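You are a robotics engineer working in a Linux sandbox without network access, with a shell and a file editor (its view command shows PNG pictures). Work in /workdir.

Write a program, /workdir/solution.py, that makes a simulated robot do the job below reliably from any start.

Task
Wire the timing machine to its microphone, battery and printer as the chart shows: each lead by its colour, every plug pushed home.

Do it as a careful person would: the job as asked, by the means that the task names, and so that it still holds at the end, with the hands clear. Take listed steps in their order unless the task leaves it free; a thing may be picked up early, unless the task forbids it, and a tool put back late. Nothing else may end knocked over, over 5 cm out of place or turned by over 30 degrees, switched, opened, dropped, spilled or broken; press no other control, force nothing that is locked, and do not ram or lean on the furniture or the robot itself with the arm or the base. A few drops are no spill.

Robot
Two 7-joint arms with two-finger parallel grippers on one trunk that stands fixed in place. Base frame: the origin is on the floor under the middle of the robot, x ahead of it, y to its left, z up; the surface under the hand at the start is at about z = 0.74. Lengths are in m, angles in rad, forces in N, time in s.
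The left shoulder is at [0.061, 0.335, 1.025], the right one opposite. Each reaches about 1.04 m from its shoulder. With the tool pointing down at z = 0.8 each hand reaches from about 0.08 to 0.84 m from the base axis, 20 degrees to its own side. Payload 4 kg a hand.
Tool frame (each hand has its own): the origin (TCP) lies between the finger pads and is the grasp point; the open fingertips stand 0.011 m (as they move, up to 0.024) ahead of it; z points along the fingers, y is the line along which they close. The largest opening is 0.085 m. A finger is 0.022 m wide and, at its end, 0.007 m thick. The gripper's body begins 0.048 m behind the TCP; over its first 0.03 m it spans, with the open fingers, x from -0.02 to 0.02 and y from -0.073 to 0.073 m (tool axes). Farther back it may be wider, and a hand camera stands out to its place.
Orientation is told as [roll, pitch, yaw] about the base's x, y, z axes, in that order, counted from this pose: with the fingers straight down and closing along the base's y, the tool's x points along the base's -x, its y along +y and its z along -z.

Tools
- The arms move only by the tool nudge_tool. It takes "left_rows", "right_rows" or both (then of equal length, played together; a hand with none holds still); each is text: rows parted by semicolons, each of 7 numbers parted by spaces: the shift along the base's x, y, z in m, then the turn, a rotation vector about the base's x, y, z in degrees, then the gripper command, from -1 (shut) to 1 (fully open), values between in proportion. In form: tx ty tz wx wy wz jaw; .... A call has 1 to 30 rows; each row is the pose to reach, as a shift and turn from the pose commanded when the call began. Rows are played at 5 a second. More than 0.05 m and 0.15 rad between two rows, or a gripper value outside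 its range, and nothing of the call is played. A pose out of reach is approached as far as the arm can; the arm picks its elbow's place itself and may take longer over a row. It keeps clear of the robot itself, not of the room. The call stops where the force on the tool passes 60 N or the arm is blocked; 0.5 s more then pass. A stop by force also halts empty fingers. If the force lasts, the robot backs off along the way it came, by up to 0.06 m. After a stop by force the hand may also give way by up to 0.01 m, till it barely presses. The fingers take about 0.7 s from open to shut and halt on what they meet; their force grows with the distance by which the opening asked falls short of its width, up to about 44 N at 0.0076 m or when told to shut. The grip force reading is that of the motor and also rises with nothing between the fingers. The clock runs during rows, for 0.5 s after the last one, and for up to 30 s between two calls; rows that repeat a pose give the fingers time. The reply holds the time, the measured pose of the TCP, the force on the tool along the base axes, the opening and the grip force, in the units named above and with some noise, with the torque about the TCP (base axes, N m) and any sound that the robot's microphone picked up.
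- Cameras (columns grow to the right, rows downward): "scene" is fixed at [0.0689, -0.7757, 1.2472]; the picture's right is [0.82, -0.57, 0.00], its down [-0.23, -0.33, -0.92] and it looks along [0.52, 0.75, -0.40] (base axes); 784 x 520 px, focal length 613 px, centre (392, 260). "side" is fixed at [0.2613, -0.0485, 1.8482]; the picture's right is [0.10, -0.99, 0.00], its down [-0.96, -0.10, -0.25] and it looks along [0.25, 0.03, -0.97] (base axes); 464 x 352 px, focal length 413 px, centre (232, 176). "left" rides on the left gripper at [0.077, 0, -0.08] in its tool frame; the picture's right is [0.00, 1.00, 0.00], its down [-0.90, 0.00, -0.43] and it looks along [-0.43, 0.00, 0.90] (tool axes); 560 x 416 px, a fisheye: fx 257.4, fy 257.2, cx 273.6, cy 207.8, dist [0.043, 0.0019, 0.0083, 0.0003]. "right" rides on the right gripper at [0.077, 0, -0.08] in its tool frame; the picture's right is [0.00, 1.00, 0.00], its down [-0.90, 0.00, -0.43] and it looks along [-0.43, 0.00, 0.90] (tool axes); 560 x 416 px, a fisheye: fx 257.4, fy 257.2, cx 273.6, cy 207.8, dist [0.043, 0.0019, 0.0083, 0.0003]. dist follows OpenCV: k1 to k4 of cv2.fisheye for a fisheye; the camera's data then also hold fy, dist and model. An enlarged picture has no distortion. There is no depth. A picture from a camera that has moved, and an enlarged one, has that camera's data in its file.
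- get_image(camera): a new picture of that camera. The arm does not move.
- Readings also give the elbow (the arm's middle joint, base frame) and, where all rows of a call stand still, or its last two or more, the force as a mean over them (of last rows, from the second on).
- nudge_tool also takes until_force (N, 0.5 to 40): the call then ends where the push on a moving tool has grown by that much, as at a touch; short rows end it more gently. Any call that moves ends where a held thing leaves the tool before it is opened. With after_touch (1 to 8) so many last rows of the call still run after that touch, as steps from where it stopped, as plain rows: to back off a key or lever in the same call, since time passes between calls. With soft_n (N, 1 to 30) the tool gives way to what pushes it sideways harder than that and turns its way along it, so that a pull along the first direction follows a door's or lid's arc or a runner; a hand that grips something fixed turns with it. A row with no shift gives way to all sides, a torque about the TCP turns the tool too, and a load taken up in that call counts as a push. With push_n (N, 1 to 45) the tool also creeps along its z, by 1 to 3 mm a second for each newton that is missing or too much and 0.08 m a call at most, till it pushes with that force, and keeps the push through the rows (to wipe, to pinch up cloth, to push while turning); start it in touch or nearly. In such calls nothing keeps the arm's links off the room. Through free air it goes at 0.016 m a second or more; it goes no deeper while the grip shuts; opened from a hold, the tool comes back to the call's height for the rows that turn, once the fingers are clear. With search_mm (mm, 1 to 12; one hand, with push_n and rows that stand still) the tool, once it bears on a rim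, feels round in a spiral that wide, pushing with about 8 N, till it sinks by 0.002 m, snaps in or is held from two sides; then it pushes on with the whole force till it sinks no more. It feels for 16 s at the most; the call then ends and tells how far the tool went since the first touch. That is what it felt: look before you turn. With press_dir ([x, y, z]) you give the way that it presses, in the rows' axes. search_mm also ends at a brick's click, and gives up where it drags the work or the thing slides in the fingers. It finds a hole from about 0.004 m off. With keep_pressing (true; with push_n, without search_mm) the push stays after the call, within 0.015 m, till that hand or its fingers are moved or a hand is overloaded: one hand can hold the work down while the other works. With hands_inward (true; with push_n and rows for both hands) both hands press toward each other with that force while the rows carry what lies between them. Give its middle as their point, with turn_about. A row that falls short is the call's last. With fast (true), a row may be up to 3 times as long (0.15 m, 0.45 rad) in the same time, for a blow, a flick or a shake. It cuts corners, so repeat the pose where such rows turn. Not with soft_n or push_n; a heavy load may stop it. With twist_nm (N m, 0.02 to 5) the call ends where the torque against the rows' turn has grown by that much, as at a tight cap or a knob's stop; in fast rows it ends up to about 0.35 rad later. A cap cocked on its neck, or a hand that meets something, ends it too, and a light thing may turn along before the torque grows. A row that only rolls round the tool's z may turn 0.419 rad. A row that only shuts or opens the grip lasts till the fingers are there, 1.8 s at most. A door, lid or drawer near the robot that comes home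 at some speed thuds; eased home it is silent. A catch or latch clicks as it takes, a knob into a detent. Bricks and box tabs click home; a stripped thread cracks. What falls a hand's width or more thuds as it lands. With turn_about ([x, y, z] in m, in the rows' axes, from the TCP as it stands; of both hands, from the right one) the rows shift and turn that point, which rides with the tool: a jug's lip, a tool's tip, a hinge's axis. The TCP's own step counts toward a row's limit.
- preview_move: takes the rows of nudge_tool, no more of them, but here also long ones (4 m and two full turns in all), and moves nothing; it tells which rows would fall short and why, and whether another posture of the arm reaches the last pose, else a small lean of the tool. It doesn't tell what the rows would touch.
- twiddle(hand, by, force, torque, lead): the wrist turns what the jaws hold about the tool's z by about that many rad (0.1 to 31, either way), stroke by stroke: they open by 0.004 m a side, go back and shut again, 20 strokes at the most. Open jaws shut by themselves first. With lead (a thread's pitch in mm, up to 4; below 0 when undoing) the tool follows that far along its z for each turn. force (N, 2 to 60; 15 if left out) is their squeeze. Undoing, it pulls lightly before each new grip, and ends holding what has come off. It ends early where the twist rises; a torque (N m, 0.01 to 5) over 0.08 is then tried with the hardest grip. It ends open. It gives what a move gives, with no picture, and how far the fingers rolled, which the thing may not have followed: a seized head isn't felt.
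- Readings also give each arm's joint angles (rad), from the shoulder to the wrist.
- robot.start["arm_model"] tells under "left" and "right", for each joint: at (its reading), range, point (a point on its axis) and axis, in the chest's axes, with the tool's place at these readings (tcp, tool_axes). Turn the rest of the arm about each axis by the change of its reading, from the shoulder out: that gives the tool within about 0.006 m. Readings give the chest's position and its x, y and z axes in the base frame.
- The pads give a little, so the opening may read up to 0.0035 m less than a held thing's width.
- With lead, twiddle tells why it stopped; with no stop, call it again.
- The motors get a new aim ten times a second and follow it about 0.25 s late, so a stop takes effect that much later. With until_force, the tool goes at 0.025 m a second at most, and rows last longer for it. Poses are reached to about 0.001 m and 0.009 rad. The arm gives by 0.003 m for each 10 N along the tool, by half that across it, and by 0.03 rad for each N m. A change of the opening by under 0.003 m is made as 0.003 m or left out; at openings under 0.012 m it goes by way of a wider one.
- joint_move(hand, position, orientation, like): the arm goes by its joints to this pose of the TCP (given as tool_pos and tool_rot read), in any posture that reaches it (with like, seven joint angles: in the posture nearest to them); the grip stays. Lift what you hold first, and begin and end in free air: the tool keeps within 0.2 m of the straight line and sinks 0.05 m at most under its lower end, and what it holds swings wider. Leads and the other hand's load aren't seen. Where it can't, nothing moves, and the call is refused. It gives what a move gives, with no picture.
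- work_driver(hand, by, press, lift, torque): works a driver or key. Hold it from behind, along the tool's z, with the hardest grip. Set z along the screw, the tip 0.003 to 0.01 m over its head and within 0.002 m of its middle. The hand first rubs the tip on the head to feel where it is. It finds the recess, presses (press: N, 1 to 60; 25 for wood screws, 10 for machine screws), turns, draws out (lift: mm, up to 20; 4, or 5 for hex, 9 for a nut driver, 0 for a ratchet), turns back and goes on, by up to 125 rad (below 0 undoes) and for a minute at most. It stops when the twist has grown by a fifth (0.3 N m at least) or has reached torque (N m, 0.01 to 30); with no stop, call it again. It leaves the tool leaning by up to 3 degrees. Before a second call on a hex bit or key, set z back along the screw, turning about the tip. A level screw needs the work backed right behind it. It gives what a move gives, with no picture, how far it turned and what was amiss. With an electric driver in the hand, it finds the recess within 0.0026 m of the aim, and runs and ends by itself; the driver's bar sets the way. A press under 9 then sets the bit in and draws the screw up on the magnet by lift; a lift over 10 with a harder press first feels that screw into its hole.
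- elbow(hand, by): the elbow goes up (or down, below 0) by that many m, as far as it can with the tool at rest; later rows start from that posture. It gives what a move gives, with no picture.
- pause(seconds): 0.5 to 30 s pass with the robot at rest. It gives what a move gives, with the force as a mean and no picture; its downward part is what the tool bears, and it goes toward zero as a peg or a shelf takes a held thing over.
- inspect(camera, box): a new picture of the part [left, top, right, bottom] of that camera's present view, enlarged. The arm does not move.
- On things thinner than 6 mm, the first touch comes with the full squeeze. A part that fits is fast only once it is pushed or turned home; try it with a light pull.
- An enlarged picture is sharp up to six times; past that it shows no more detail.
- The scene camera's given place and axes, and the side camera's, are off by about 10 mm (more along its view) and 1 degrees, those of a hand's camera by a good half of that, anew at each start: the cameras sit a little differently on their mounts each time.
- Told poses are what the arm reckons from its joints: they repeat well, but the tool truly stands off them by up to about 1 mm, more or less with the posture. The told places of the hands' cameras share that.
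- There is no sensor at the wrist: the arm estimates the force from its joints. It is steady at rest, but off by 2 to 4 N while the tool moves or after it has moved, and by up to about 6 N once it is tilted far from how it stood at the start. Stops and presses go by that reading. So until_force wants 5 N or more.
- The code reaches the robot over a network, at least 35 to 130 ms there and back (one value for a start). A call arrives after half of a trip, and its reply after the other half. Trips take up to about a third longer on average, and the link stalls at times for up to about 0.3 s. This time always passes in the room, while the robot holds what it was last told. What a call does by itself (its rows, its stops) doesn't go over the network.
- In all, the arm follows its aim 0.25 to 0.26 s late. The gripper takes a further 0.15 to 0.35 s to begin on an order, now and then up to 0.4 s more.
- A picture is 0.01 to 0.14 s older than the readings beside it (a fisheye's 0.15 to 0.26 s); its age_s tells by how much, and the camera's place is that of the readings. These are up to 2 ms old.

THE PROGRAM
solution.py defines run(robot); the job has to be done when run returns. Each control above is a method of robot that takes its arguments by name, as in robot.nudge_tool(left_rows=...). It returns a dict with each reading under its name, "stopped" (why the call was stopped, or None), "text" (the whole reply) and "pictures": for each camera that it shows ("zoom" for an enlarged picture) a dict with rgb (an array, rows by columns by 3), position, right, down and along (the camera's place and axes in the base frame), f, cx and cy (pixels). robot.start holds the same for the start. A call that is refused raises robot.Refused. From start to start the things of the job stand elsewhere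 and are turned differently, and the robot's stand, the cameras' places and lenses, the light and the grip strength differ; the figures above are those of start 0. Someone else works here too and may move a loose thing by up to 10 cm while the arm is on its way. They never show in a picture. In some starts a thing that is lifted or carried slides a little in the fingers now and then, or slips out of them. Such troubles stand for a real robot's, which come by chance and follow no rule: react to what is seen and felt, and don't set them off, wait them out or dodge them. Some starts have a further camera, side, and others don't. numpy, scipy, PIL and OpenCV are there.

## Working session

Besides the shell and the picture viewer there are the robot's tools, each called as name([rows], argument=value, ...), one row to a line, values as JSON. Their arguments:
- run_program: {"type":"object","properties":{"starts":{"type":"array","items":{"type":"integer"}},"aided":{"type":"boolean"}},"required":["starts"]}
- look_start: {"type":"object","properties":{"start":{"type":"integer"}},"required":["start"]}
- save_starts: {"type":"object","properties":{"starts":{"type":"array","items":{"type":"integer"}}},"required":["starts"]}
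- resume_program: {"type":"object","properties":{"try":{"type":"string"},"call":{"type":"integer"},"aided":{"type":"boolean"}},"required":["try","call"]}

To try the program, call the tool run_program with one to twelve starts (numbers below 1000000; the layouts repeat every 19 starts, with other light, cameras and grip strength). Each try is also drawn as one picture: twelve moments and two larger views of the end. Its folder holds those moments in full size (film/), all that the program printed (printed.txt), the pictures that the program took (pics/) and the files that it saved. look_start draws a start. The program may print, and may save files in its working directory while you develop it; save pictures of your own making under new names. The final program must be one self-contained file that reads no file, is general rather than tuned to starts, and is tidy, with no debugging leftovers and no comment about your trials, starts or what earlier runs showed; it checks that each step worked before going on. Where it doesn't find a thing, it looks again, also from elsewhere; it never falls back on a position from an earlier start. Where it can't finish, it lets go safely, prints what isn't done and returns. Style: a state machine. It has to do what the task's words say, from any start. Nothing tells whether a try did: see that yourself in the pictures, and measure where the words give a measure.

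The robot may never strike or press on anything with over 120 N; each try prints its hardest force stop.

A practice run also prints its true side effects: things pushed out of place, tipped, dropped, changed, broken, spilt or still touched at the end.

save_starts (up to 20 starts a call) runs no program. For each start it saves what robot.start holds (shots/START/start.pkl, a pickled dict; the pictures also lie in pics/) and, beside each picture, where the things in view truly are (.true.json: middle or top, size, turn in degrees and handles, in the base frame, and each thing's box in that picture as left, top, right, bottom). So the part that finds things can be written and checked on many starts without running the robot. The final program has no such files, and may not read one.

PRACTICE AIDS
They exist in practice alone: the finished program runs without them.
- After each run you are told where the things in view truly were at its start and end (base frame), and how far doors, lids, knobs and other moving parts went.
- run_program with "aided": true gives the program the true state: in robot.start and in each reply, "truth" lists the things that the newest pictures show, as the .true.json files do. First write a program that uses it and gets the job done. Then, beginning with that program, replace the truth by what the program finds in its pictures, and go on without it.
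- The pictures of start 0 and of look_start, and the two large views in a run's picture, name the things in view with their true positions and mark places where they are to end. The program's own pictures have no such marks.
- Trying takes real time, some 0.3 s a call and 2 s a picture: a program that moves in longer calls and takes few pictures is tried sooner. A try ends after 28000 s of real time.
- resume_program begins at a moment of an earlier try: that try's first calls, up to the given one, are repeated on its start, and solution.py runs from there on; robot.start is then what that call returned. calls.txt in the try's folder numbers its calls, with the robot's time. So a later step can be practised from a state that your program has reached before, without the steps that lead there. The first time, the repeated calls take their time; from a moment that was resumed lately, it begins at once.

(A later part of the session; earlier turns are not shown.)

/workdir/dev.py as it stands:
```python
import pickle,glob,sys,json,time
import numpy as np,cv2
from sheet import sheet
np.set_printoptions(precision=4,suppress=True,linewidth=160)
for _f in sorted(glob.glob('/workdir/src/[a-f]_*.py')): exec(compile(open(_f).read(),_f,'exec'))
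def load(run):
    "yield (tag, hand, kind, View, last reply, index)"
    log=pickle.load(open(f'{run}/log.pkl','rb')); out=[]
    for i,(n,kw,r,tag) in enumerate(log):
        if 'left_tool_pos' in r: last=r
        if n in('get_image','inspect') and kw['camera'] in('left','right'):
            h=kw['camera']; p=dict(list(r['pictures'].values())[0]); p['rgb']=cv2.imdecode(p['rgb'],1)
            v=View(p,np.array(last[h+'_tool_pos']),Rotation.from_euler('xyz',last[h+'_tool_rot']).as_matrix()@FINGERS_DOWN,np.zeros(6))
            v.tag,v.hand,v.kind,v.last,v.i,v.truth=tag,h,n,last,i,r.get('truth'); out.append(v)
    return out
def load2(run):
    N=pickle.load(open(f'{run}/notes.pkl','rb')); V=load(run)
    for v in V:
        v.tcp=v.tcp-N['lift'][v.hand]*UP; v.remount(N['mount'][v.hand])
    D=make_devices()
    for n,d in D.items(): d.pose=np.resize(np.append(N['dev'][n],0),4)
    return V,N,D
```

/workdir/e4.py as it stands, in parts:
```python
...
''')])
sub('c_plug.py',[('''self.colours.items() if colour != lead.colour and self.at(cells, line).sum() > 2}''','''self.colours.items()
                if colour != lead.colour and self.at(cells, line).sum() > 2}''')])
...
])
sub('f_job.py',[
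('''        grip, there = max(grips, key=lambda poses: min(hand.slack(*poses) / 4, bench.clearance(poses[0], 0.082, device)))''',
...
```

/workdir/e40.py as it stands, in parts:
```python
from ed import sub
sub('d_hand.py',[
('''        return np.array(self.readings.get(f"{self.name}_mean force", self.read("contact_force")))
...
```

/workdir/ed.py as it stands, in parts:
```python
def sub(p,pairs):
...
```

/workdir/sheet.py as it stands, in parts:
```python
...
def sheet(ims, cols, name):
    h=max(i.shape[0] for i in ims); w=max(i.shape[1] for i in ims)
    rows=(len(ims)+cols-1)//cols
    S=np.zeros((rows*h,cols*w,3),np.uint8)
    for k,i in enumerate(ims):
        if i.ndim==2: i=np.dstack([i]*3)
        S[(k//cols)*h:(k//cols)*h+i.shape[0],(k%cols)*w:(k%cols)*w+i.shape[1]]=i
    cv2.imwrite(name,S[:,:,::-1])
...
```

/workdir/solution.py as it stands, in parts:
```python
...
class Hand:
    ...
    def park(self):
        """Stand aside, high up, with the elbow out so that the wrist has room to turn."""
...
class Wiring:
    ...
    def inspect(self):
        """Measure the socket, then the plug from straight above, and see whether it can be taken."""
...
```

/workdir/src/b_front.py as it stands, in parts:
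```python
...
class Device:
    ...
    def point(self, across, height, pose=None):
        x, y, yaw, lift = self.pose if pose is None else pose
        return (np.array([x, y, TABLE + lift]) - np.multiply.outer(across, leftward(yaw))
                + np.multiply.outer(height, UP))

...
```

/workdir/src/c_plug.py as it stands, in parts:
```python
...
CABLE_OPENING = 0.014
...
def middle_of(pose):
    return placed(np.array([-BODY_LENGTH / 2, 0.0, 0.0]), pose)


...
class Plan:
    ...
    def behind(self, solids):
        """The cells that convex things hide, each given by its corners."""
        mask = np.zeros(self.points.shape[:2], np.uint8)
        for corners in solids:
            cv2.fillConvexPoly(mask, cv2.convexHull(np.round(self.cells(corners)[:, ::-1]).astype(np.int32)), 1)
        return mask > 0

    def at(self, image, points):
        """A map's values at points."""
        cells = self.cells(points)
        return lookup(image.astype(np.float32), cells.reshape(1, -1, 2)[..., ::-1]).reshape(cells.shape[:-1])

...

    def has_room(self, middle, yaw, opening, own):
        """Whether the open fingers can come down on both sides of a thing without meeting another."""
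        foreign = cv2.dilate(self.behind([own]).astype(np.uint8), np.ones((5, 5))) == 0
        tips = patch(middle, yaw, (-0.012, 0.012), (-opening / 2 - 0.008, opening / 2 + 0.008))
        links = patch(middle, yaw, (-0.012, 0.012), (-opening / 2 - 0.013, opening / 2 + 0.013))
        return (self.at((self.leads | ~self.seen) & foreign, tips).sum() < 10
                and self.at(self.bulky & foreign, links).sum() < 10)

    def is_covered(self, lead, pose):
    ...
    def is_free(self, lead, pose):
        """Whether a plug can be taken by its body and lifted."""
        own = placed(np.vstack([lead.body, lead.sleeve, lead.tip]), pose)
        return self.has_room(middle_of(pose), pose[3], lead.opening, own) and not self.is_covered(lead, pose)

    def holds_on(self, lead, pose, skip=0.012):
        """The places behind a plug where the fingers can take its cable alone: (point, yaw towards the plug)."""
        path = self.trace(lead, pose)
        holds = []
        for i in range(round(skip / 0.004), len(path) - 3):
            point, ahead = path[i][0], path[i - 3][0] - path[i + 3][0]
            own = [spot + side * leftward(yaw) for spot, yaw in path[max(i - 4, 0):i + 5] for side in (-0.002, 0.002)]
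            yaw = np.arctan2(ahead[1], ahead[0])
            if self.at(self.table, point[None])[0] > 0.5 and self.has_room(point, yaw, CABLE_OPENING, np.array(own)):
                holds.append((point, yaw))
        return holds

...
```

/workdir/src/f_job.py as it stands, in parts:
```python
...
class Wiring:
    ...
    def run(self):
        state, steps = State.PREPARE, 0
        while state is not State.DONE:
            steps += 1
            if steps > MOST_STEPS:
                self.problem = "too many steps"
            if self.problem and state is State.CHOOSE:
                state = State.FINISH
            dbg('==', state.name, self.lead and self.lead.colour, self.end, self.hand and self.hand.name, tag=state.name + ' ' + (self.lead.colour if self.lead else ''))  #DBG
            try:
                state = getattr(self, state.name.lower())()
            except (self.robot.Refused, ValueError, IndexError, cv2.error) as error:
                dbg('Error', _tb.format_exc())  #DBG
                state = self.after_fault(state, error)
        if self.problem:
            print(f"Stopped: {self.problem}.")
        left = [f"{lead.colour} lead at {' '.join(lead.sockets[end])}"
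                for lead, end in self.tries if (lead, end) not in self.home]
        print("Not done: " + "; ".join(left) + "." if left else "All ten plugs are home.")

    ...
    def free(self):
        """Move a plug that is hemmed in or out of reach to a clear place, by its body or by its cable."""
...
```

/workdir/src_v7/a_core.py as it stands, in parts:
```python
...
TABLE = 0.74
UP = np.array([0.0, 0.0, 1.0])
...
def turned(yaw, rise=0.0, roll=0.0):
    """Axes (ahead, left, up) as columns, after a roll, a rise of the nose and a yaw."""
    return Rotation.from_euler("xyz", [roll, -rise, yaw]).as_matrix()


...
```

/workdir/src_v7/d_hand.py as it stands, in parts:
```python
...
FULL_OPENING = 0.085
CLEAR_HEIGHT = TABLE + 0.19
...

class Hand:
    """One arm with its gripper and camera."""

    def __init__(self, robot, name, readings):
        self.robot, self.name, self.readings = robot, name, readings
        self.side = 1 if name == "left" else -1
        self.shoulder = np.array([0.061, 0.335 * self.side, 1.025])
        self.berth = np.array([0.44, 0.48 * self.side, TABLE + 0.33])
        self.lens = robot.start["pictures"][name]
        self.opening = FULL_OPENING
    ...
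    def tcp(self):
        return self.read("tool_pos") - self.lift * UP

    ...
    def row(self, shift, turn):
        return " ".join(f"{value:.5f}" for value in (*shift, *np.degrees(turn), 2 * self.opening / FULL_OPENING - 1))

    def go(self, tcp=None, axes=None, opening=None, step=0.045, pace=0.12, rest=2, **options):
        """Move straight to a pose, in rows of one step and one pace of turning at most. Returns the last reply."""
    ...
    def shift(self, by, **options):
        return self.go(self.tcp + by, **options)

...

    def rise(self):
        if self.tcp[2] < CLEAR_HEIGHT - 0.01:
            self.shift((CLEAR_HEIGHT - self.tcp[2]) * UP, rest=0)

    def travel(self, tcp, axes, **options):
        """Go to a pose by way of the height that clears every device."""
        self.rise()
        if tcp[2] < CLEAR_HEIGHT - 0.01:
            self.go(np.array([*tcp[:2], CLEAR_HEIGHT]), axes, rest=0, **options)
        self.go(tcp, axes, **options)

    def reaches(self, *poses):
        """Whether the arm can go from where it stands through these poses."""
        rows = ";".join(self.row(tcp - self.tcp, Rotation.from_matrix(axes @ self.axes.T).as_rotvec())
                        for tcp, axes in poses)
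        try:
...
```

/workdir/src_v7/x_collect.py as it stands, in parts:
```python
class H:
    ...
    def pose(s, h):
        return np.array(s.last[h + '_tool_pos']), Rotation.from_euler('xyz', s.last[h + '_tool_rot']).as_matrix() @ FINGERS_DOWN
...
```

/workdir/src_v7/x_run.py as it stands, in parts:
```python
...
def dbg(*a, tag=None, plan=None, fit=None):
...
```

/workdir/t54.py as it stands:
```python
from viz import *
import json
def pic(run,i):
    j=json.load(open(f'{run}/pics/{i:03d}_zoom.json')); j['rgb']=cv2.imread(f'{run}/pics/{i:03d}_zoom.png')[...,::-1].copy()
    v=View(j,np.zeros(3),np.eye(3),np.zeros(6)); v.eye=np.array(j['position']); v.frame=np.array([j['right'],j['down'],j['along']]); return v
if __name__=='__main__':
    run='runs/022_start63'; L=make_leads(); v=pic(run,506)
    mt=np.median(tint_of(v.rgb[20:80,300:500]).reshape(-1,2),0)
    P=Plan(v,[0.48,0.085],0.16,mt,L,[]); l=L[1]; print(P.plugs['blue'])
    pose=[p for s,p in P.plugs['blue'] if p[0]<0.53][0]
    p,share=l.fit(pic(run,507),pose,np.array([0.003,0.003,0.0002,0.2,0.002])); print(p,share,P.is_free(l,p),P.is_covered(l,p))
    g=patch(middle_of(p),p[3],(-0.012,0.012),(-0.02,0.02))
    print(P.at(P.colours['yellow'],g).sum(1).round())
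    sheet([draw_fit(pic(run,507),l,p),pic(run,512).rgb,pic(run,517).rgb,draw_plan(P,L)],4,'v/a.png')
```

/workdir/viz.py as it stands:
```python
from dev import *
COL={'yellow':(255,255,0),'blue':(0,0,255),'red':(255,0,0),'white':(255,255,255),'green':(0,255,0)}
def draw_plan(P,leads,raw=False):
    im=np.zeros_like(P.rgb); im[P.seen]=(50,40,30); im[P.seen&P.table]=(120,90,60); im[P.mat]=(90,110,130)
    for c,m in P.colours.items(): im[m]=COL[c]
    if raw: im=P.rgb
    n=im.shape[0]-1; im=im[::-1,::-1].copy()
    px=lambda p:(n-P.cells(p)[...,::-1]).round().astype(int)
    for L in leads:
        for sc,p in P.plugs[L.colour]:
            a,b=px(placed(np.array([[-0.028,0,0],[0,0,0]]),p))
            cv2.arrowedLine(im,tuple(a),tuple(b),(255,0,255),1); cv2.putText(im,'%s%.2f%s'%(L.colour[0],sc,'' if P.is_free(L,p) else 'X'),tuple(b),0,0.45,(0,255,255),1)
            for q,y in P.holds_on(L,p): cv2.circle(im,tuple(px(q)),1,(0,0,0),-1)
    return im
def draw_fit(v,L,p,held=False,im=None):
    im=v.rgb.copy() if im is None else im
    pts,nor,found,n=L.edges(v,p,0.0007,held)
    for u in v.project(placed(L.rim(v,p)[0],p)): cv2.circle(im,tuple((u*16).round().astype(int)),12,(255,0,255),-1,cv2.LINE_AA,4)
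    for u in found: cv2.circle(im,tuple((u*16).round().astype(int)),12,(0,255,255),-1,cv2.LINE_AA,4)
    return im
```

View /workdir/v/a.png

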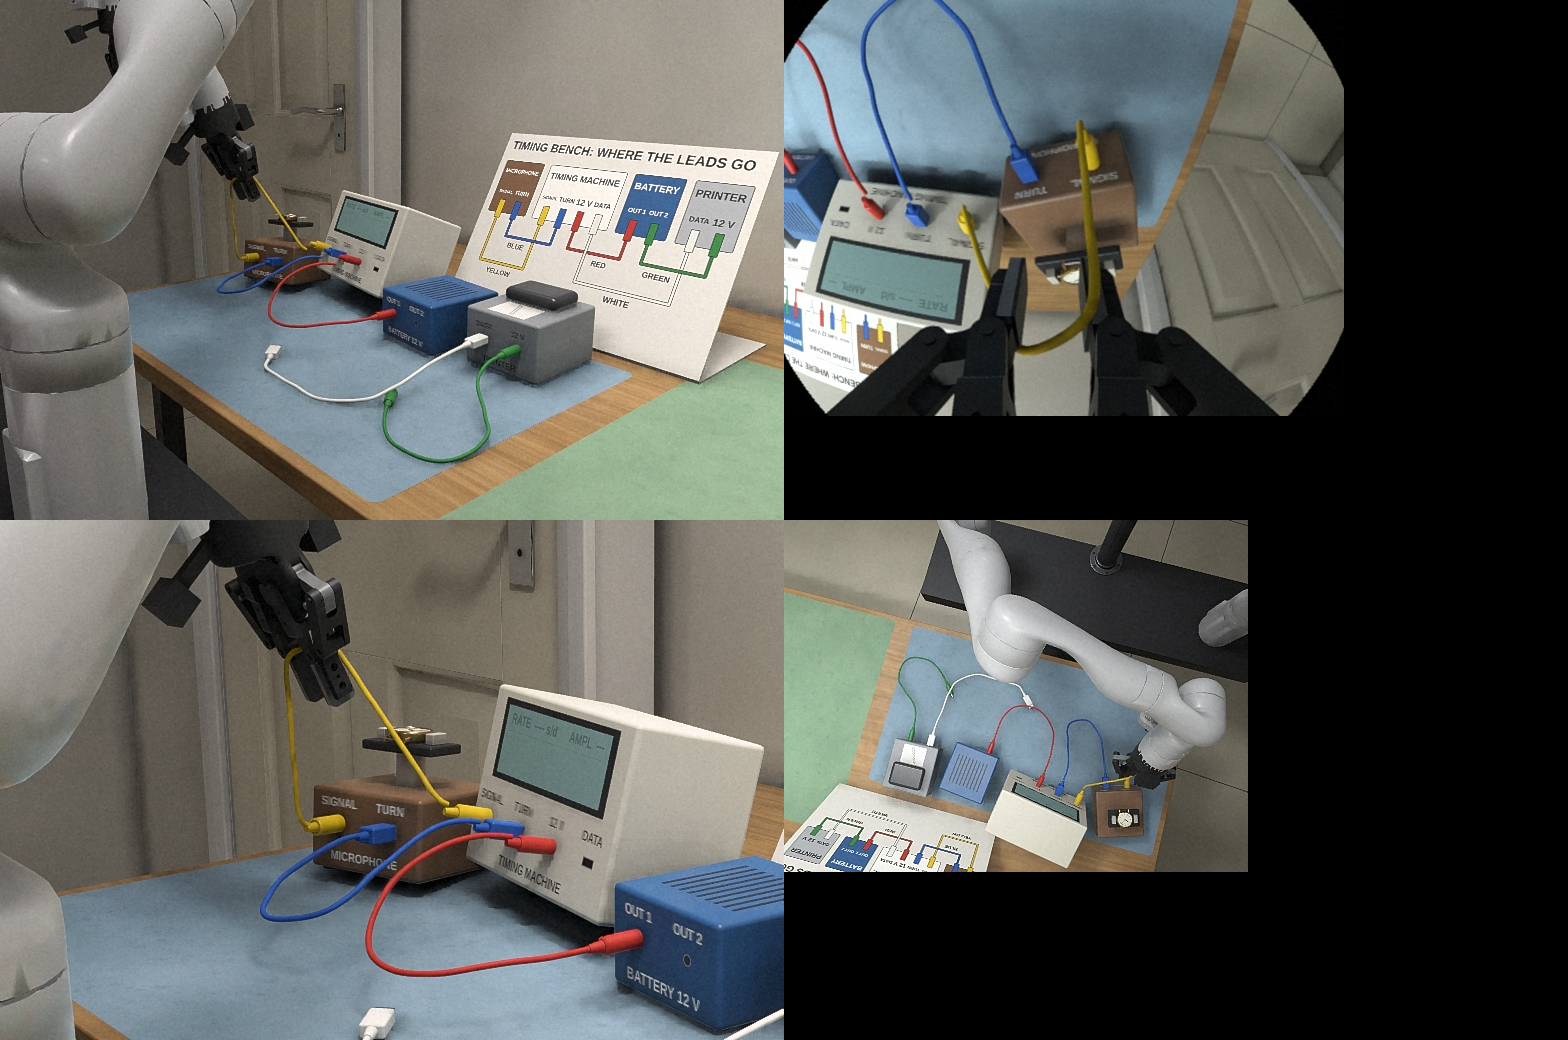

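```bash
cd /workdir && cat > probe2.py <<'E'
import numpy as np
def run(robot):
    def show(tag,r):
        print(tag,r.get('stopped'),r['right_tool_pos'],r['right_contact_force'],r.get('right_mean force'),r['right_moment'],r['right_finger_gap'])
    def look():
        robot.get_image(camera='right'); robot.inspect(camera='scene',box=[120,80,440,320])
    def up(by,g,n,**k):
        rows=';'.join(f'0 0 {by*min(i,n)/n:.4f} 0 0 0 {2*g/0.085-1:.3f}' for i in range(1,n+3))
        r=robot.nudge_tool(right_rows=rows,**k); show(f'up {by}',r); return r
    show('start',robot.start); look()
    r=up(0.12,0.025,8,until_force=6); look()
    r=up(-0.04,0.025,3)
    r=up(0.0,0.085,2); look()
    r=up(0.10,0.085,8,until_force=6); look()
E
cp probe2.py solution.py
```

```text
(no output)
```

resume_program(try="022_start63", call=502)

```text
start 63: the program ran to its end; ended at 827 s after 12 calls; force stops 0; side effects: none; picture: runs/024_start63/film.png
truly, at the start (base frame, m): yellow lead middle [0.312, 0.16, 0.743]; yellow plug middle [0.403, 0.233, 0.746], turned -73.0 degrees; yellow plug middle [0.427, 0.152, 0.746], turned -73.0 degrees; blue lead middle [0.383, 0.022, 0.743]; blue plug middle [0.475, 0.09, 0.746], turned -75.0 degrees; blue plug middle [0.496, 0.009, 0.746], turned -75.0 degrees; red lead middle [0.37, -0.048, 0.748]; red plug middle [0.482, -0.036, 0.746], turned -110.0 degrees; red plug middle [0.454, -0.115, 0.746], turned -110.0 degrees; white lead middle [0.263, -0.061, 0.742]; white plug middle [0.371, -0.092, 0.745], turned -128.0 degrees; white plug middle [0.319, -0.158, 0.745], turned -128.0 degrees; green lead middle [0.343, -0.412, 0.743]; green plug middle [0.398, -0.314, 0.746], turned -51.0 degrees; green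 plug middle [0.45, -0.38, 0.746], turned -51.0 degrees; strip printer middle [0.61, -0.341, 0.787], turned -89.0 degrees
truly, at the end (base frame, m): yellow lead middle [0.459, 0.143, 0.815]; yellow plug middle [0.527, 0.212, 0.78], turned -89.0 degrees; yellow plug middle [0.569, 0.071, 0.78], turned -99.0 degrees; blue lead middle [0.436, 0.087, 0.761]; blue plug middle [0.52, 0.16, 0.78], turned -88.0 degrees; blue plug middle [0.553, 0.023, 0.78], turned -99.0 degrees; red lead middle [0.432, -0.087, 0.768]; red plug middle [0.544, -0.026, 0.78], turned -99.0 degrees; red plug middle [0.516, -0.167, 0.78], turned -96.0 degrees; white lead middle [0.387, -0.255, 0.752]; white plug middle [0.373, -0.108, 0.745], turned -46.0 degrees; white plug middle [0.535, -0.316, 0.78], turned -89.0 degrees; green lead middle [0.399, -0.402, 0.753]; green plug middle [0.398, -0.314, 0.746], turned -51.0 degrees; green plug middle [0.537, -0.368, 0.78], turned -88.0 degrees; microphone stand middle [0.588, 0.188, 0.797], turned -89.0 degrees
start None [0.4908, 0.1577, 0.8628] [-0.3, -0.9, -0.7] None [0.17, 0.02, -0.17] 0.025
up 0.12 stopped in row 2 (right hand): the force on the tool changed by as much as was asked; the commanded pose now lies on the row's line, as far along as the tool got [0.4916, 0.1553, 0.8826] [1.1, -2.2, -3.3] None [0.1, 0.16, -0.14] 0.025
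up -0.04 None [0.4901, 0.1574, 0.843] [0.2, -0.1, 0.0] [0.44, 0.06, -0.09] [-0.08, -0.05, -0.15] 0.025
up 0.0 None [0.49, 0.1575, 0.8431] [0.1, 0.0, 0.0] [0.16, 0.01, 0.0] [-0.08, -0.05, -0.14] 0.0851
up 0.1 None [0.4902, 0.1576, 0.943] [0.3, -0.9, -0.1] [0.28, -0.82, -0.03] [0.14, -0.01, 0.0] 0.0851
```

```bash
cd /workdir && ls runs/024_start63/pics/*.png | tail -9; python3 - <<'E'
from viz import *
fs=sorted(glob.glob('runs/024_start63/pics/*.png'))[-8:]
ims=[cv2.imread(n)[...,::-1].copy() for n in fs]
sheet([cv2.resize(i,(480,360)) for i in ims[0::2]+ims[1::2]],4,'v/a.png')
E
```

```text
runs/024_start63/pics/554_right.png
runs/024_start63/pics/555_zoom.png
runs/024_start63/pics/557_right.png
runs/024_start63/pics/558_zoom.png
runs/024_start63/pics/561_right.png
runs/024_start63/pics/562_zoom.png
runs/024_start63/pics/564_right.png
runs/024_start63/pics/565_zoom.png
```

View /workdir/v/a.png

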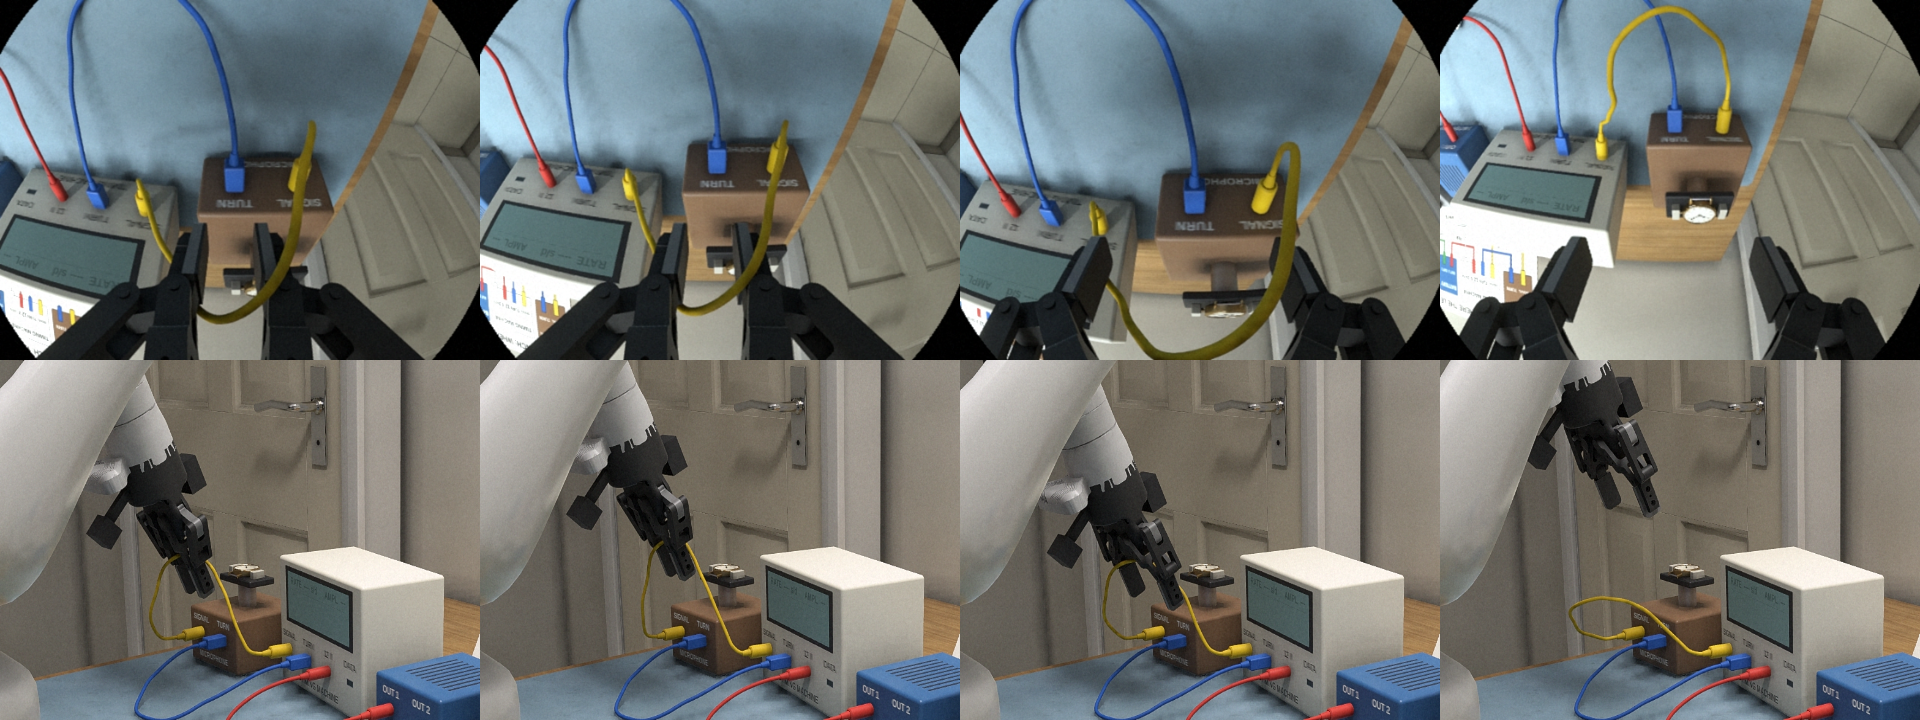

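```bash
cd /workdir && cat runs/02[01]_start*/dbg.txt | grep -c 'carried'; cat runs/02[01]_start*/dbg.txt | grep -c FELT; grep -h FELT runs/02[01]_start*/dbg.txt | head -40; grep -n "height\|depth" src/b_front.py | head -30
```

```text
230
8
668 FELT left [0.477 0.173 0.812] [0.474 0.173 0.825] [ 4.6 -2.1 -3.8]
669 FELT left [0.476 0.173 0.815] [0.474 0.173 0.825] [ 3.6 -1.4 -3.1]
696 FELT left [0.468 0.176 0.805] [0.466 0.176 0.825] [ 3.2 -2.9 -1.4]
697 FELT left [0.469 0.176 0.81 ] [0.466 0.176 0.825] [ 4.5 -3.  -2.7]
714 FELT left [0.466 0.178 0.796] [0.463 0.178 0.825] [ 4.7 -2.6 -1.2]
715 FELT left [0.468 0.178 0.802] [0.463 0.178 0.825] [ 3.4 -1.6 -1.9]
731 FELT left [0.462 0.177 0.767] [0.419 0.183 0.773] [ 3.6 -3.3  0.6]
732 FELT left [0.46  0.178 0.768] [0.419 0.183 0.773] [ 4.3 -3.2  1.6]
15:# The solid blocks of each device: from and to which depth, half width and height.
20:# Bare strips of each top that can be pressed on: from and to where across, depth and height.
33:        _, self.depth, half_width, self.height = self.blocks.max(0)
61:    def _draw_word(self, text, across, height, width, letter_height, grey):
73:        columns, rows = round(width / GRAIN), round(letter_height / GRAIN)
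76:        top = round((0.070 - height) / GRAIN - rows / 2)
79:        self.marks.append((None, across, height, width / 2 + 0.0015, letter_height / 2 + 0.003))
81:    def expected(self, across, height, blur, holes=False):
85:        pixels = np.stack([across + self.half, 0.070 - height], -1) / (2 * GRAIN) - 0.5
88:    def point(self, across, height, pose=None):
91:                + np.multiply.outer(height, UP))
97:        ahead = heading(self.pose[2]) * self.depth
98:        return np.array([self.point(u * self.width / 2, z * self.height) + d * ahead
104:        return np.min([np.linalg.norm(local - np.clip(local, [near, -half, 0.0], [far, half, height]), axis=-1)
105:                       for near, far, half, height in self.blocks], 0)
107:    def uncovered(self, across, height):
111:            bare &= (height > 0.052) | (height > 0.030) & (abs(across - self.offsets[label]) > 0.022)
125:        heights = np.arange(0.066, 0.006, -step)
126:        grid = np.meshgrid(across, heights)
129:        u, z = np.meshgrid(np.arange(-0.42, 0.42, step), 0.066 - step * np.arange(-slack, len(heights) + slack))
180:        label, across, height, half_width, half_height = mark
182:        extra, wide, high = round(reach / step), round(half_width / step), round(half_height / step)
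184:                           height - step * np.arange(-high - extra, high + extra + 1))
187:        spread = np.hypot(blur, 0.8 * view.footprint(self.point(across, height, pose)))
203:        return self.point(across + du * step, height - dz * step, pose)
206:        """The marks that a view shows near a pose: rows of across, height, column, row, is a socket."""
213:        _, across, height, half_width, half_height = next(mark for mark in self.marks if mark[0] == label)
214:        point = self.spot(view, self.pose, (label, across, height, half_width - 0.0016, half_height - 0.0016), 0.004)
```

```bash
cd /workdir && cat > t56.py <<'E'
import pickle,glob,numpy as np
out=[]
for run in sorted(glob.glob('runs/021_start*')):
    L=pickle.load(open(run+'/log.pkl','rb'))
    prev=L[0][2]
    for i,(n,kw,r,tag) in enumerate(L[1:],1):
        if n=='nudge_tool':
            h='left' if 'left_rows' in kw else 'right'
            rows=np.array([[float(x) for x in row.split()] for row in kw[h+'_rows'].split(';')])
            if abs(rows[-1,[0,1,3,4,5]]).max()<1e-4 and abs(r[h+'_tool_pos'][2]-0.93)<0.012 and rows[-1,2]>0.009 and 'until_force' not in kw:
                out.append((np.linalg.norm(np.subtract(r[h+'_contact_force'],prev[h+'_contact_force'])),rows[-1,2],run[5:],i,tag,prev[h+'_contact_force'],r[h+'_contact_force'],prev[h+'_finger_gap']))
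        if 'left_tool_pos' in r: prev=r
print(len(out)/12)
out.sort(key=lambda o:-o[0])
for o in out[:12]: print(o)
print(np.percentile([o[0] for o in out],[10,25,50,75,90,95]))
import collections
print(collections.Counter((o[4].split()[0],round(o[7],2)) for o in out))
E
python3 t56.py
```

```text
21.583333333333332
(np.float64(10.526157893552615), np.float64(0.05416), '021_start42', 281, 'RELEASE yellow', [-2.4, -4.0, 8.0], [0.0, -1.0, -1.8], 0.0)
(np.float64(9.350935782048767), np.float64(0.05337), '021_start34', 178, 'RELEASE yellow', [-1.5, 0.4, 6.6], [-5.3, 3.4, -1.4], 0.0)
(np.float64(9.322016949137133), np.float64(0.05399), '021_start41', 547, 'RELEASE blue', [-1.4, -1.1, 7.4], [2.6, 1.2, -0.7], 0.0)
(np.float64(9.10274683818022), np.float64(0.07425), '021_start47', 620, 'RELEASE green', [-0.8, 2.3, 8.5], [0.5, 0.9, -0.4], 0.0)
(np.float64(8.920762299265686), np.float64(0.02289), '021_start41', 652, 'RELEASE yellow', [-2.7, -2.9, 7.0], [-0.5, 1.4, -0.5], 0.0)
(np.float64(8.613361713059541), np.float64(0.09419), '021_start49', 683, 'RELEASE green', [-0.4, 0.0, 4.7], [-2.3, 1.3, -3.6], 0.0)
(np.float64(8.405355435673139), np.float64(0.05399), '021_start41', 432, 'RELEASE yellow', [0.8, -3.6, 7.0], [1.7, -0.6, -0.8], 0.0)
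(np.float64(8.35703296631047), np.float64(0.07019), '021_start49', 606, 'RELEASE green', [0.6, 1.8, 4.1], [0.4, 0.2, -4.1], 0.0)
(np.float64(8.237111144084436), np.float64(0.09451), '021_start51', 171, 'RELEASE red', [-3.9, 1.5, 6.8], [0.1, 1.4, -0.4], 0.0)
(np.float64(8.210359310042405), np.float64(0.09529), '021_start49', 362, 'RELEASE red', [0.4, -0.2, 4.3], [0.5, 0.2, -3.9], 0.0)
(np.float64(8.077747210701755), np.float64(0.07019), '021_start49', 260, 'RELEASE white', [-0.9, -0.1, 4.9], [-1.4, -1.1, -3.1], 0.0)
(np.float64(8.043009387039156), np.float64(0.05052), '021_start50', 352, 'RELEASE blue', [-1.3, -3.3, 6.6], [0.1, 0.0, -0.6], 0.0)
[0.96017168 1.57002458 2.66270539 5.08625561 6.60662552 7.7275466 ]
Counter({('RELEASE', 0.0): 120, ('VERIFY', 0.02): 94, ('VERIFY', 0.03): 26, ('INSPECT', 0.02): 14, ('MAKE_ROOM', 0.08): 5})
```

```bash
cd /workdir && cat >> t56.py <<'E'
o2=[o for o in out if o[7]>0.005]
for o in o2[:14]: print(np.round(o[0],1),*o[1:])
print(np.percentile([o[0] for o in o2],[10,25,50,75,90,95]))
print(np.percentile([o[5][2]-o[6][2] for o in o2],[10,25,50,75,90,95,100]))
E
python3 t56.py | tail -16; sed -n 10,36p src/b_front.py
```

```text
4.6 0.16387 021_start41 571 INSPECT yellow [-1.2, -0.7, 2.5] [-0.6, 0.0, -2.0] 0.0241
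4.2 0.16284 021_start44 414 INSPECT white [0.3, -1.0, 2.7] [0.4, 1.4, -0.7] 0.016
3.4 0.16329 021_start49 513 INSPECT blue [-1.3, 2.0, -1.3] [-1.7, 0.6, -4.4] 0.0157
3.3 0.08355 021_start48 84 MAKE_ROOM  [-0.3, 2.2, 0.8] [-0.7, 0.8, -2.2] 0.0829
3.2 0.06749 021_start42 286 VERIFY yellow [3.2, -1.0, 3.3] [1.5, 1.0, 1.4] 0.0236
3.2 0.16429 021_start49 638 INSPECT green [-1.4, 2.3, -4.7] [0.3, -0.4, -4.4] 0.0163
3.1 0.06709 021_start47 521 VERIFY blue [-1.6, -1.7, -1.7] [0.8, -1.9, 0.2] 0.0249
3.0 0.06726 021_start43 175 VERIFY white [-2.1, -0.9, 2.0] [0.0, -0.2, 0.0] 0.026
2.9 0.06755 021_start50 304 VERIFY red [-1.4, 2.4, -0.7] [-3.0, 1.3, -2.9] 0.0218
2.8 0.07059 021_start49 148 VERIFY yellow [0.8, 0.7, -4.1] [-0.2, 1.3, -1.5] 0.024
2.8 0.06775 021_start47 249 VERIFY white [0.0, 0.9, -0.4] [1.3, 1.5, 2.0] 0.0256
2.7 0.06596 021_start43 613 VERIFY yellow [0.8, -1.8, 2.0] [-0.4, 0.5, 1.4] 0.024
2.7 0.16417 021_start41 597 INSPECT yellow [-0.3, -0.1, 1.8] [0.6, 0.6, -0.6] 0.0157
2.7 0.06696 021_start44 176 VERIFY green [3.3, 0.9, 0.2] [1.3, -0.6, -0.7] 0.022
[0.69416408 1.1045361  1.59373775 2.13541052 2.63740466 2.99171533]
[-1.2  -0.4   0.4   1.    1.82  2.2   4.5 ]
                 "Y": 67, "G": 78, "O": 78, "M": 83}
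HOLES = {"SIGNAL": (0.0073,), "TURN": (0.0128, 0.0088), "DATA": (0.0128, 0.0053)}
BARREL_HOLE = (0.0063,)
HOLE_GREY, RIM_GREY, RIM_WIDTH = 34, 108, 0.0006
GRAIN = 0.0001
# The solid blocks of each device: from and to which depth, half width and height.
BLOCKS = {"microphone": [(0.0, 0.112, 0.056, 0.070), (0.034, 0.078, 0.036, 0.106), (0.038, 0.074, 0.028, 0.114)],
          "timing machine": [(0.0, 0.110, 0.102, 0.142)],
          "battery": [(0.0, 0.120, 0.056, 0.070)],
          "printer": [(0.0, 0.120, 0.056, 0.076), (0.055, 0.112, 0.040, 0.094)]}
# Bare strips of each top that can be pressed on: from and to where across, depth and height.
BARE_STRIPS = {"microphone": [(-0.042, 0.042, 0.018, 0.070), (-0.042, 0.042, 0.096, 0.070),
                              (-0.024, -0.024, 0.057, 0.114), (0.024, 0.024, 0.057, 0.114)],
               "timing machine": [(-0.080, 0.080, 0.045, 0.142), (-0.080, 0.080, 0.075, 0.142)],
               "battery": [(-0.036, 0.036, 0.045, 0.070), (-0.036, 0.036, 0.085, 0.070)],
               "printer": [(-0.024, 0.024, 0.078, 0.094)]}


class Device:
    """A box with sockets in its front. Its pose is x, y, yaw and lift of the front's middle."""

    def __init__(self, name, title, labels, pitch, face_grey, ink_grey):
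        self.name, self.blocks = name, np.array(BLOCKS[name])
        _, self.depth, half_width, self.height = self.blocks.max(0)
        self.width = 2 * half_width
        self.offsets = {label: (i - (len(labels) - 1) / 2) * pitch for i, label in enumerate(labels)}
        self.pose = None
```

```bash
cd /workdir && cat fits.py | head -20; python3 - <<'E'
from viz import *
ims=[]
for run,i in (('020_start30',446),('020_start36',571),('020_start36',621),('021_start49',333)):
    V={v.i:v for v in load('runs/'+run)}
    ims.append(cv2.resize(V[i].rgb,(440,440)))
sheet(ims,4,'v/a.png')
E
```

```text
import sys
from viz import *
run=sys.argv[1]; idx=[int(a) for a in sys.argv[2:]]
V={v.i:v for v in load(run)}; N=pickle.load(open(run+'/notes.pkl','rb')); L={l.colour:l for l in make_leads()}
ims=[]
for i in idx:
    v=V[i]; im=v.rgb.copy()
    for f in N['fits']:
        if f[0]=='fit' and f[1]==i:
            v.tcp,v.axes,v.eye,v.frame=f[4:8]; im=draw_fit(v,L[f[8]],f[9],f[10],im)
            for u in v.project(placed(L[f[8]].tip,f[9])): cv2.circle(im,tuple((u*16).round().astype(int)),10,(255,0,0),-1,cv2.LINE_AA,4)
    cv2.putText(im,f'{i} {v.tag}',(5,20),0,0.6,(255,0,0),2); ims.append(im)
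sheet(ims,3,'v/a.png')
```

View /workdir/v/a.png

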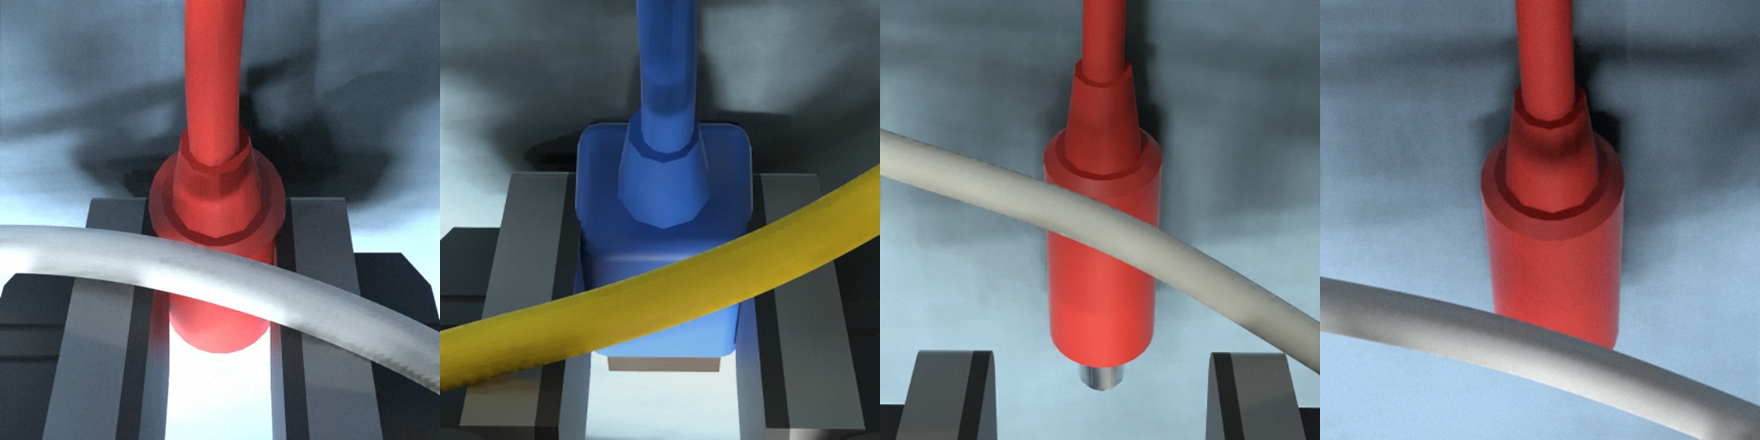

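```bash
cd /workdir && cat > e60.py <<'E'
from ed import sub
sub('c_plug.py',[
('''    def has_room(self, middle, yaw, opening, own):
        """Whether the open fingers can come down on both sides of a thing without meeting another."""
        foreign = cv2.dilate(self.behind([own]).astype(np.uint8), np.ones((5, 5))) == 0
''','''    def has_room(self, lead, middle, yaw, opening, own):
        """Whether the open fingers can come down on both sides of a part of a lead, with nothing else between them."""
        foreign = cv2.dilate(self.behind([own]).astype(np.uint8), np.ones((5, 5))) == 0
        others = (self.leads & ~self.colours[lead.colour]).astype(np.uint8)
'''),
('''                and self.at(self.bulky & foreign, links).sum() < 10)
''','''                and self.at(cv2.morphologyEx(others, cv2.MORPH_OPEN, np.ones((3, 3))), tips).sum() < 12
                and self.at(self.bulky & foreign, links).sum() < 10)
'''),
('self.has_room(middle_of(pose), pose[3], lead.opening, own)','self.has_room(lead, middle_of(pose), pose[3], lead.opening, own)'),
('''            if self.at(self.table, point[None])[0] > 0.5 and self.has_room(point, yaw, CABLE_OPENING, np.array(own)):
''','''            if self.at(self.table, point[None])[0] > 0.5 and self.has_room(lead, point, yaw, CABLE_OPENING, own):
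'''),
])
sub('d_hand.py',[
('''    def rise(self):
        if self.tcp[2] < CLEAR_HEIGHT - 0.01:
            self.shift((CLEAR_HEIGHT - self.tcp[2]) * UP, rest=0)
''','''    def rise(self):
        """Take the empty fingers straight up. If a cable holds them back, give it slack and room to slide off."""
        for turn in (0.0, 0.0, 0.7, -1.4, 0.7, 0.0):
            way = (CLEAR_HEIGHT - self.tcp[2]) * UP
            if way[2] < 0.01:
                return
            if not self.opening:
                self.shift(way, rest=0)
            elif not self.shift(way, step=0.015, rest=0, until_force=6)["stopped"]:
                self.go(opening=FULL_OPENING)
            elif self.tcp[2] > TABLE + 0.10:
                dbg('SNAG', self.name, self.tcp, self.force)  #DBG
                self.go(self.tcp - 0.03 * UP, turned(turn) @ self.axes, FULL_OPENING)
        raise Snag(f"the {self.name} hand is held back")
'''),
('''class Hand:
''','''class Snag(Exception):
    """A hand does not come free."""


class Hand:
'''),
])
sub('f_job.py',[('except (self.robot.Refused, ValueError,','except (self.robot.Refused, Snag, ValueError,')])
E
python3 e60.py && ./mk.sh && grep -n "def rise" -A18 src/d_hand.py && python3 t54.py 2>&1 | tail -5; cat mkres.py
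```

```text
155:    def rise(self):
156-        """Take the empty fingers straight up. If a cable holds them back, give it slack and room to slide off."""
157-        for turn in (0.0, 0.0, 0.7, -1.4, 0.7, 0.0):
158-            way = (CLEAR_HEIGHT - self.tcp[2]) * UP
159-            if way[2] < 0.01:
160-                return
161-            if not self.opening:
162-                self.shift(way, rest=0)
163-            elif not self.shift(way, step=0.015, rest=0, until_force=6)["stopped"]:
164-                self.go(opening=FULL_OPENING)
165-            elif self.tcp[2] > TABLE + 0.10:
166-                dbg('SNAG', self.name, self.tcp, self.force)  #DBG
167-                self.go(self.tcp - 0.03 * UP, turned(turn) @ self.axes, FULL_OPENING)
168-        raise Snag(f"the {self.name} hand is held back")
169-
170-    def travel(self, tcp, axes, **options):
171-        """Go to a pose by way of the height that clears every device."""
172-        self.rise()
173-        if tcp[2] < CLEAR_HEIGHT - 0.01:
[(0.7356489300727844, array([0.492 , 0.0924, 0.7465, 0.1047, 0.    ])), (0.693558931350708, array([ 0.586 ,  0.0032,  0.7465, -0.2094,  0.    ]))]
[ 0.4905  0.0907  0.7465 -0.0407  0.    ] 0.463768115942029 False False
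[ 0.  0.  0.  0.  0.  0.  0.  0.  9. 25. 25. 25. 22.  3.  0.  0.  0.  0.  0.  0.  0.  0.  0.  0.  0.  0.  0.  0.  0.  0.  0.  0.  0.  0.  0.  0.  0.  0.  0.
  0.  0.]
"""mkres.py run setup.py : debug build that resumes with the notes of a run"""
import sys,pickle,subprocess,numpy as np
run=sys.argv[1]; N=pickle.load(open(run+'/notes.pkl','rb')); st=pickle.load(open(run+'/log.pkl','rb'))[0][2]
tl=lambda d:{k:np.asarray(v).tolist() for k,v in d.items()}
lens={n:{k:np.asarray(v).tolist() for k,v in st['pictures'][n].items() if k!='rgb'} for n in('left','right')}
open('/tmp/res.py','w').write('\n_NOTES=%r\n_LENS=%r\n'%({k:tl(N[k]) for k in('mount','lift','tint','dev')},lens)+open('r1.py').read()+open(sys.argv[2]).read())
subprocess.run(['./mk.sh','/tmp/res.py'])
```

```bash
cd /workdir && python3 - <<'E'
import pickle,glob,re,collections
C=collections.Counter()
for run in sorted(glob.glob('runs/021_start4[1-6]')+glob.glob('runs/01[0-6]_start[0-3]')):
    try: L=pickle.load(open(run+'/log.pkl','rb'))
    except Exception: continue
    for n,kw,r,tag in L[1:]:
        if r.get('stopped'): C[re.sub(r'[-\d.]+','N',r['stopped']).replace('left','H').replace('right','H')[:260]]+=1
for k,v in C.most_common(): print(v,k)
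E
```

```text
267 stopped in row N (H hand): the force on the tool changed by as much as was asked; the commanded pose now lies on the row's line, as far along as the tool got
31 stopped in row N (H hand): the arm was blocked (hand on something outside); the commanded pose is now the measured one
4 stopped in row N (H hand): it sank and bears again, or is held from two sides; the commanded pose is now the measured one
2 stopped in row N (H hand): the arm was blocked; the commanded pose is now the measured one
1 stopped in row N (H hand): the held thing H the tool; the commanded pose is now the measured one
```

```bash
cd /workdir && cat > e61.py <<'E'
from ed import sub
sub('d_hand.py',[
(('        for turn in (0.0, 0.0, 0.7, -1.4, 0.7, 0.0):','        raise Snag('),'''        if self.tcp[2] > CLEAR_HEIGHT - 0.01:
            return
        top = np.array([*self.tcp[:2], CLEAR_HEIGHT])
        if not self.opening:
            self.go(top, rest=0)
            return
        for turn in (0.0, 0.0, 0.7, -1.4, 0.7, 0.0):
            if not self.go(top, step=0.015, rest=0, until_force=6)["stopped"]:
                self.go(opening=FULL_OPENING, rest=0)
                return
            dbg('SNAG', self.name, self.tcp, self.force)  #DBG
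            if self.tcp[2] > TABLE + 0.10:
                self.go(self.tcp - 0.03 * UP, turned(turn) @ self.axes, FULL_OPENING)
''')])
E
cat ed.py; python3 e61.py; sed -n 153,180p src/d_hand.py
```

```text
def sub(p,pairs):
    p='/workdir/src/'+p; s=open(p).read()
    for a,b in pairs:
        if isinstance(a,tuple):
            assert s.count(a[0])==1,(p,a,s.count(a[0])); i=s.index(a[0]); j=s.index(a[1],i+1) if a[1] else len(s); s=s[:i]+b+s[j:]
        else:
            assert s.count(a)==1,(p,a,s.count(a)); s=s.replace(a,b)
    open(p,'w').write(s)
        return np.linalg.norm(tcp - self.tcp) < within and turn < 10 * within

    def rise(self):
        """Take the empty fingers straight up. If a cable holds them back, give it slack and room to slide off."""
        if self.tcp[2] > CLEAR_HEIGHT - 0.01:
            return
        top = np.array([*self.tcp[:2], CLEAR_HEIGHT])
        if not self.opening:
            self.go(top, rest=0)
            return
        for turn in (0.0, 0.0, 0.7, -1.4, 0.7, 0.0):
            if not self.go(top, step=0.015, rest=0, until_force=6)["stopped"]:
                self.go(opening=FULL_OPENING, rest=0)
                return
            dbg('SNAG', self.name, self.tcp, self.force)  #DBG
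            if self.tcp[2] > TABLE + 0.10:
                self.go(self.tcp - 0.03 * UP, turned(turn) @ self.axes, FULL_OPENING)
        raise Snag(f"the {self.name} hand is held back")

    def travel(self, tcp, axes, **options):
        """Go to a pose by way of the height that clears every device."""
        self.rise()
        if tcp[2] < CLEAR_HEIGHT - 0.01:
            self.go(np.array([*tcp[:2], CLEAR_HEIGHT]), axes, rest=0, **options)
        self.go(tcp, axes, **options)

    def reaches(self, *poses):
        """Whether the arm can go from where it stands through these poses."""
```

```bash
cd /workdir && cat > mksnag.sh <<'E'
#!/bin/bash
cd /workdir
{ cat src/[a-d]_*.py; cat <<EOF

def dbg(*a, **k): print(*a)
def run(robot):
    robot.start.setdefault('pictures', {}); robot.start['pictures'].setdefault('right', None)
    h = Hand(robot, 'right', dict(robot.start)); h.opening = 0.025
    def look(): robot.get_image(camera='right'); robot.inspect(camera='scene',box=[120,80,440,320])
    $1
    look()
    h.rise(); print(h.tcp, h.force); look()
    h.park(); print(h.tcp, h.force); look()
EOF
} > solution.py
E
chmod +x mksnag.sh; ./mksnag.sh "h.go(h.tcp-[0.01,0,0.015], turned(1.2)@h.axes); print(h.force)"
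```

```text
(no output)
```

resume_program(try="022_start63", call=502)

```text
start 63: the program ran to its end; ended at 842 s after 18 calls; force stops 0; side effects: none; picture: runs/025_start63/film.png
truly, at the start (base frame, m): yellow lead middle [0.312, 0.16, 0.743]; yellow plug middle [0.403, 0.233, 0.746], turned -73.0 degrees; yellow plug middle [0.427, 0.152, 0.746], turned -73.0 degrees; blue lead middle [0.383, 0.022, 0.743]; blue plug middle [0.475, 0.09, 0.746], turned -75.0 degrees; blue plug middle [0.496, 0.009, 0.746], turned -75.0 degrees; red lead middle [0.37, -0.048, 0.748]; red plug middle [0.482, -0.036, 0.746], turned -110.0 degrees; red plug middle [0.454, -0.115, 0.746], turned -110.0 degrees; white lead middle [0.263, -0.061, 0.742]; white plug middle [0.371, -0.092, 0.745], turned -128.0 degrees; white plug middle [0.319, -0.158, 0.745], turned -128.0 degrees; green lead middle [0.343, -0.412, 0.743]; green plug middle [0.398, -0.314, 0.746], turned -51.0 degrees; green plug middle [0.45, -0.38, 0.746], turned -51.0 degrees; strip printer middle [0.61, -0.341, 0.787], turned -89.0 degrees
truly, at the end (base frame, m): yellow lead middle [0.473, 0.145, 0.816]; yellow plug middle [0.524, 0.207, 0.78], turned -85.0 degrees; yellow plug middle [0.569, 0.072, 0.78], turned -99.0 degrees; blue lead middle [0.436, 0.082, 0.761]; blue plug middle [0.519, 0.154, 0.78], turned -85.0 degrees; blue plug middle [0.553, 0.023, 0.78], turned -99.0 degrees; red lead middle [0.432, -0.087, 0.768]; red plug middle [0.544, -0.026, 0.78], turned -99.0 degrees; red plug middle [0.516, -0.167, 0.78], turned -96.0 degrees; white lead middle [0.387, -0.255, 0.752]; white plug middle [0.373, -0.108, 0.745], turned -46.0 degrees; white plug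 middle [0.535, -0.316, 0.78], turned -89.0 degrees; green lead middle [0.399, -0.402, 0.753]; green plug middle [0.398, -0.314, 0.746], turned -51.0 degrees; green plug middle [0.537, -0.368, 0.78], turned -88.0 degrees; strip printer middle [0.61, -0.341, 0.787], turned -89.0 degrees
[ 0.89 -1.22 -0.71]
SNAG right [0.4814 0.1558 0.8614] [ 1.3 -2.1 -4.1]
SNAG right [0.482  0.1565 0.8405] [ 2.7 -1.6 -5.1]
SNAG right [0.4814 0.158  0.8377] [ 1.5 -0.9 -3.2]
SNAG right [0.4813 0.1561 0.8465] [ 0.2 -1.5 -4.8]
[0.4803 0.1573 0.9295] [-0.51  0.21 -1.18]
[ 0.4397 -0.4792  1.0699] [ 0.7 -0.6 -0.4]
```

```bash
cd /workdir && cat > six.py <<'E'
import sys
from viz import *
fs=sorted(glob.glob(sys.argv[1]+'/pics/*.png'))[-int(sys.argv[2]):]
ims=[cv2.imread(n)[...,::-1].copy() for n in fs]
sheet([cv2.resize(i,(480,360)) for i in ims[0::2]+ims[1::2]],len(fs)//2,'v/a.png')
E
python3 six.py runs/025_start63 6
```

```text
(no output)
```

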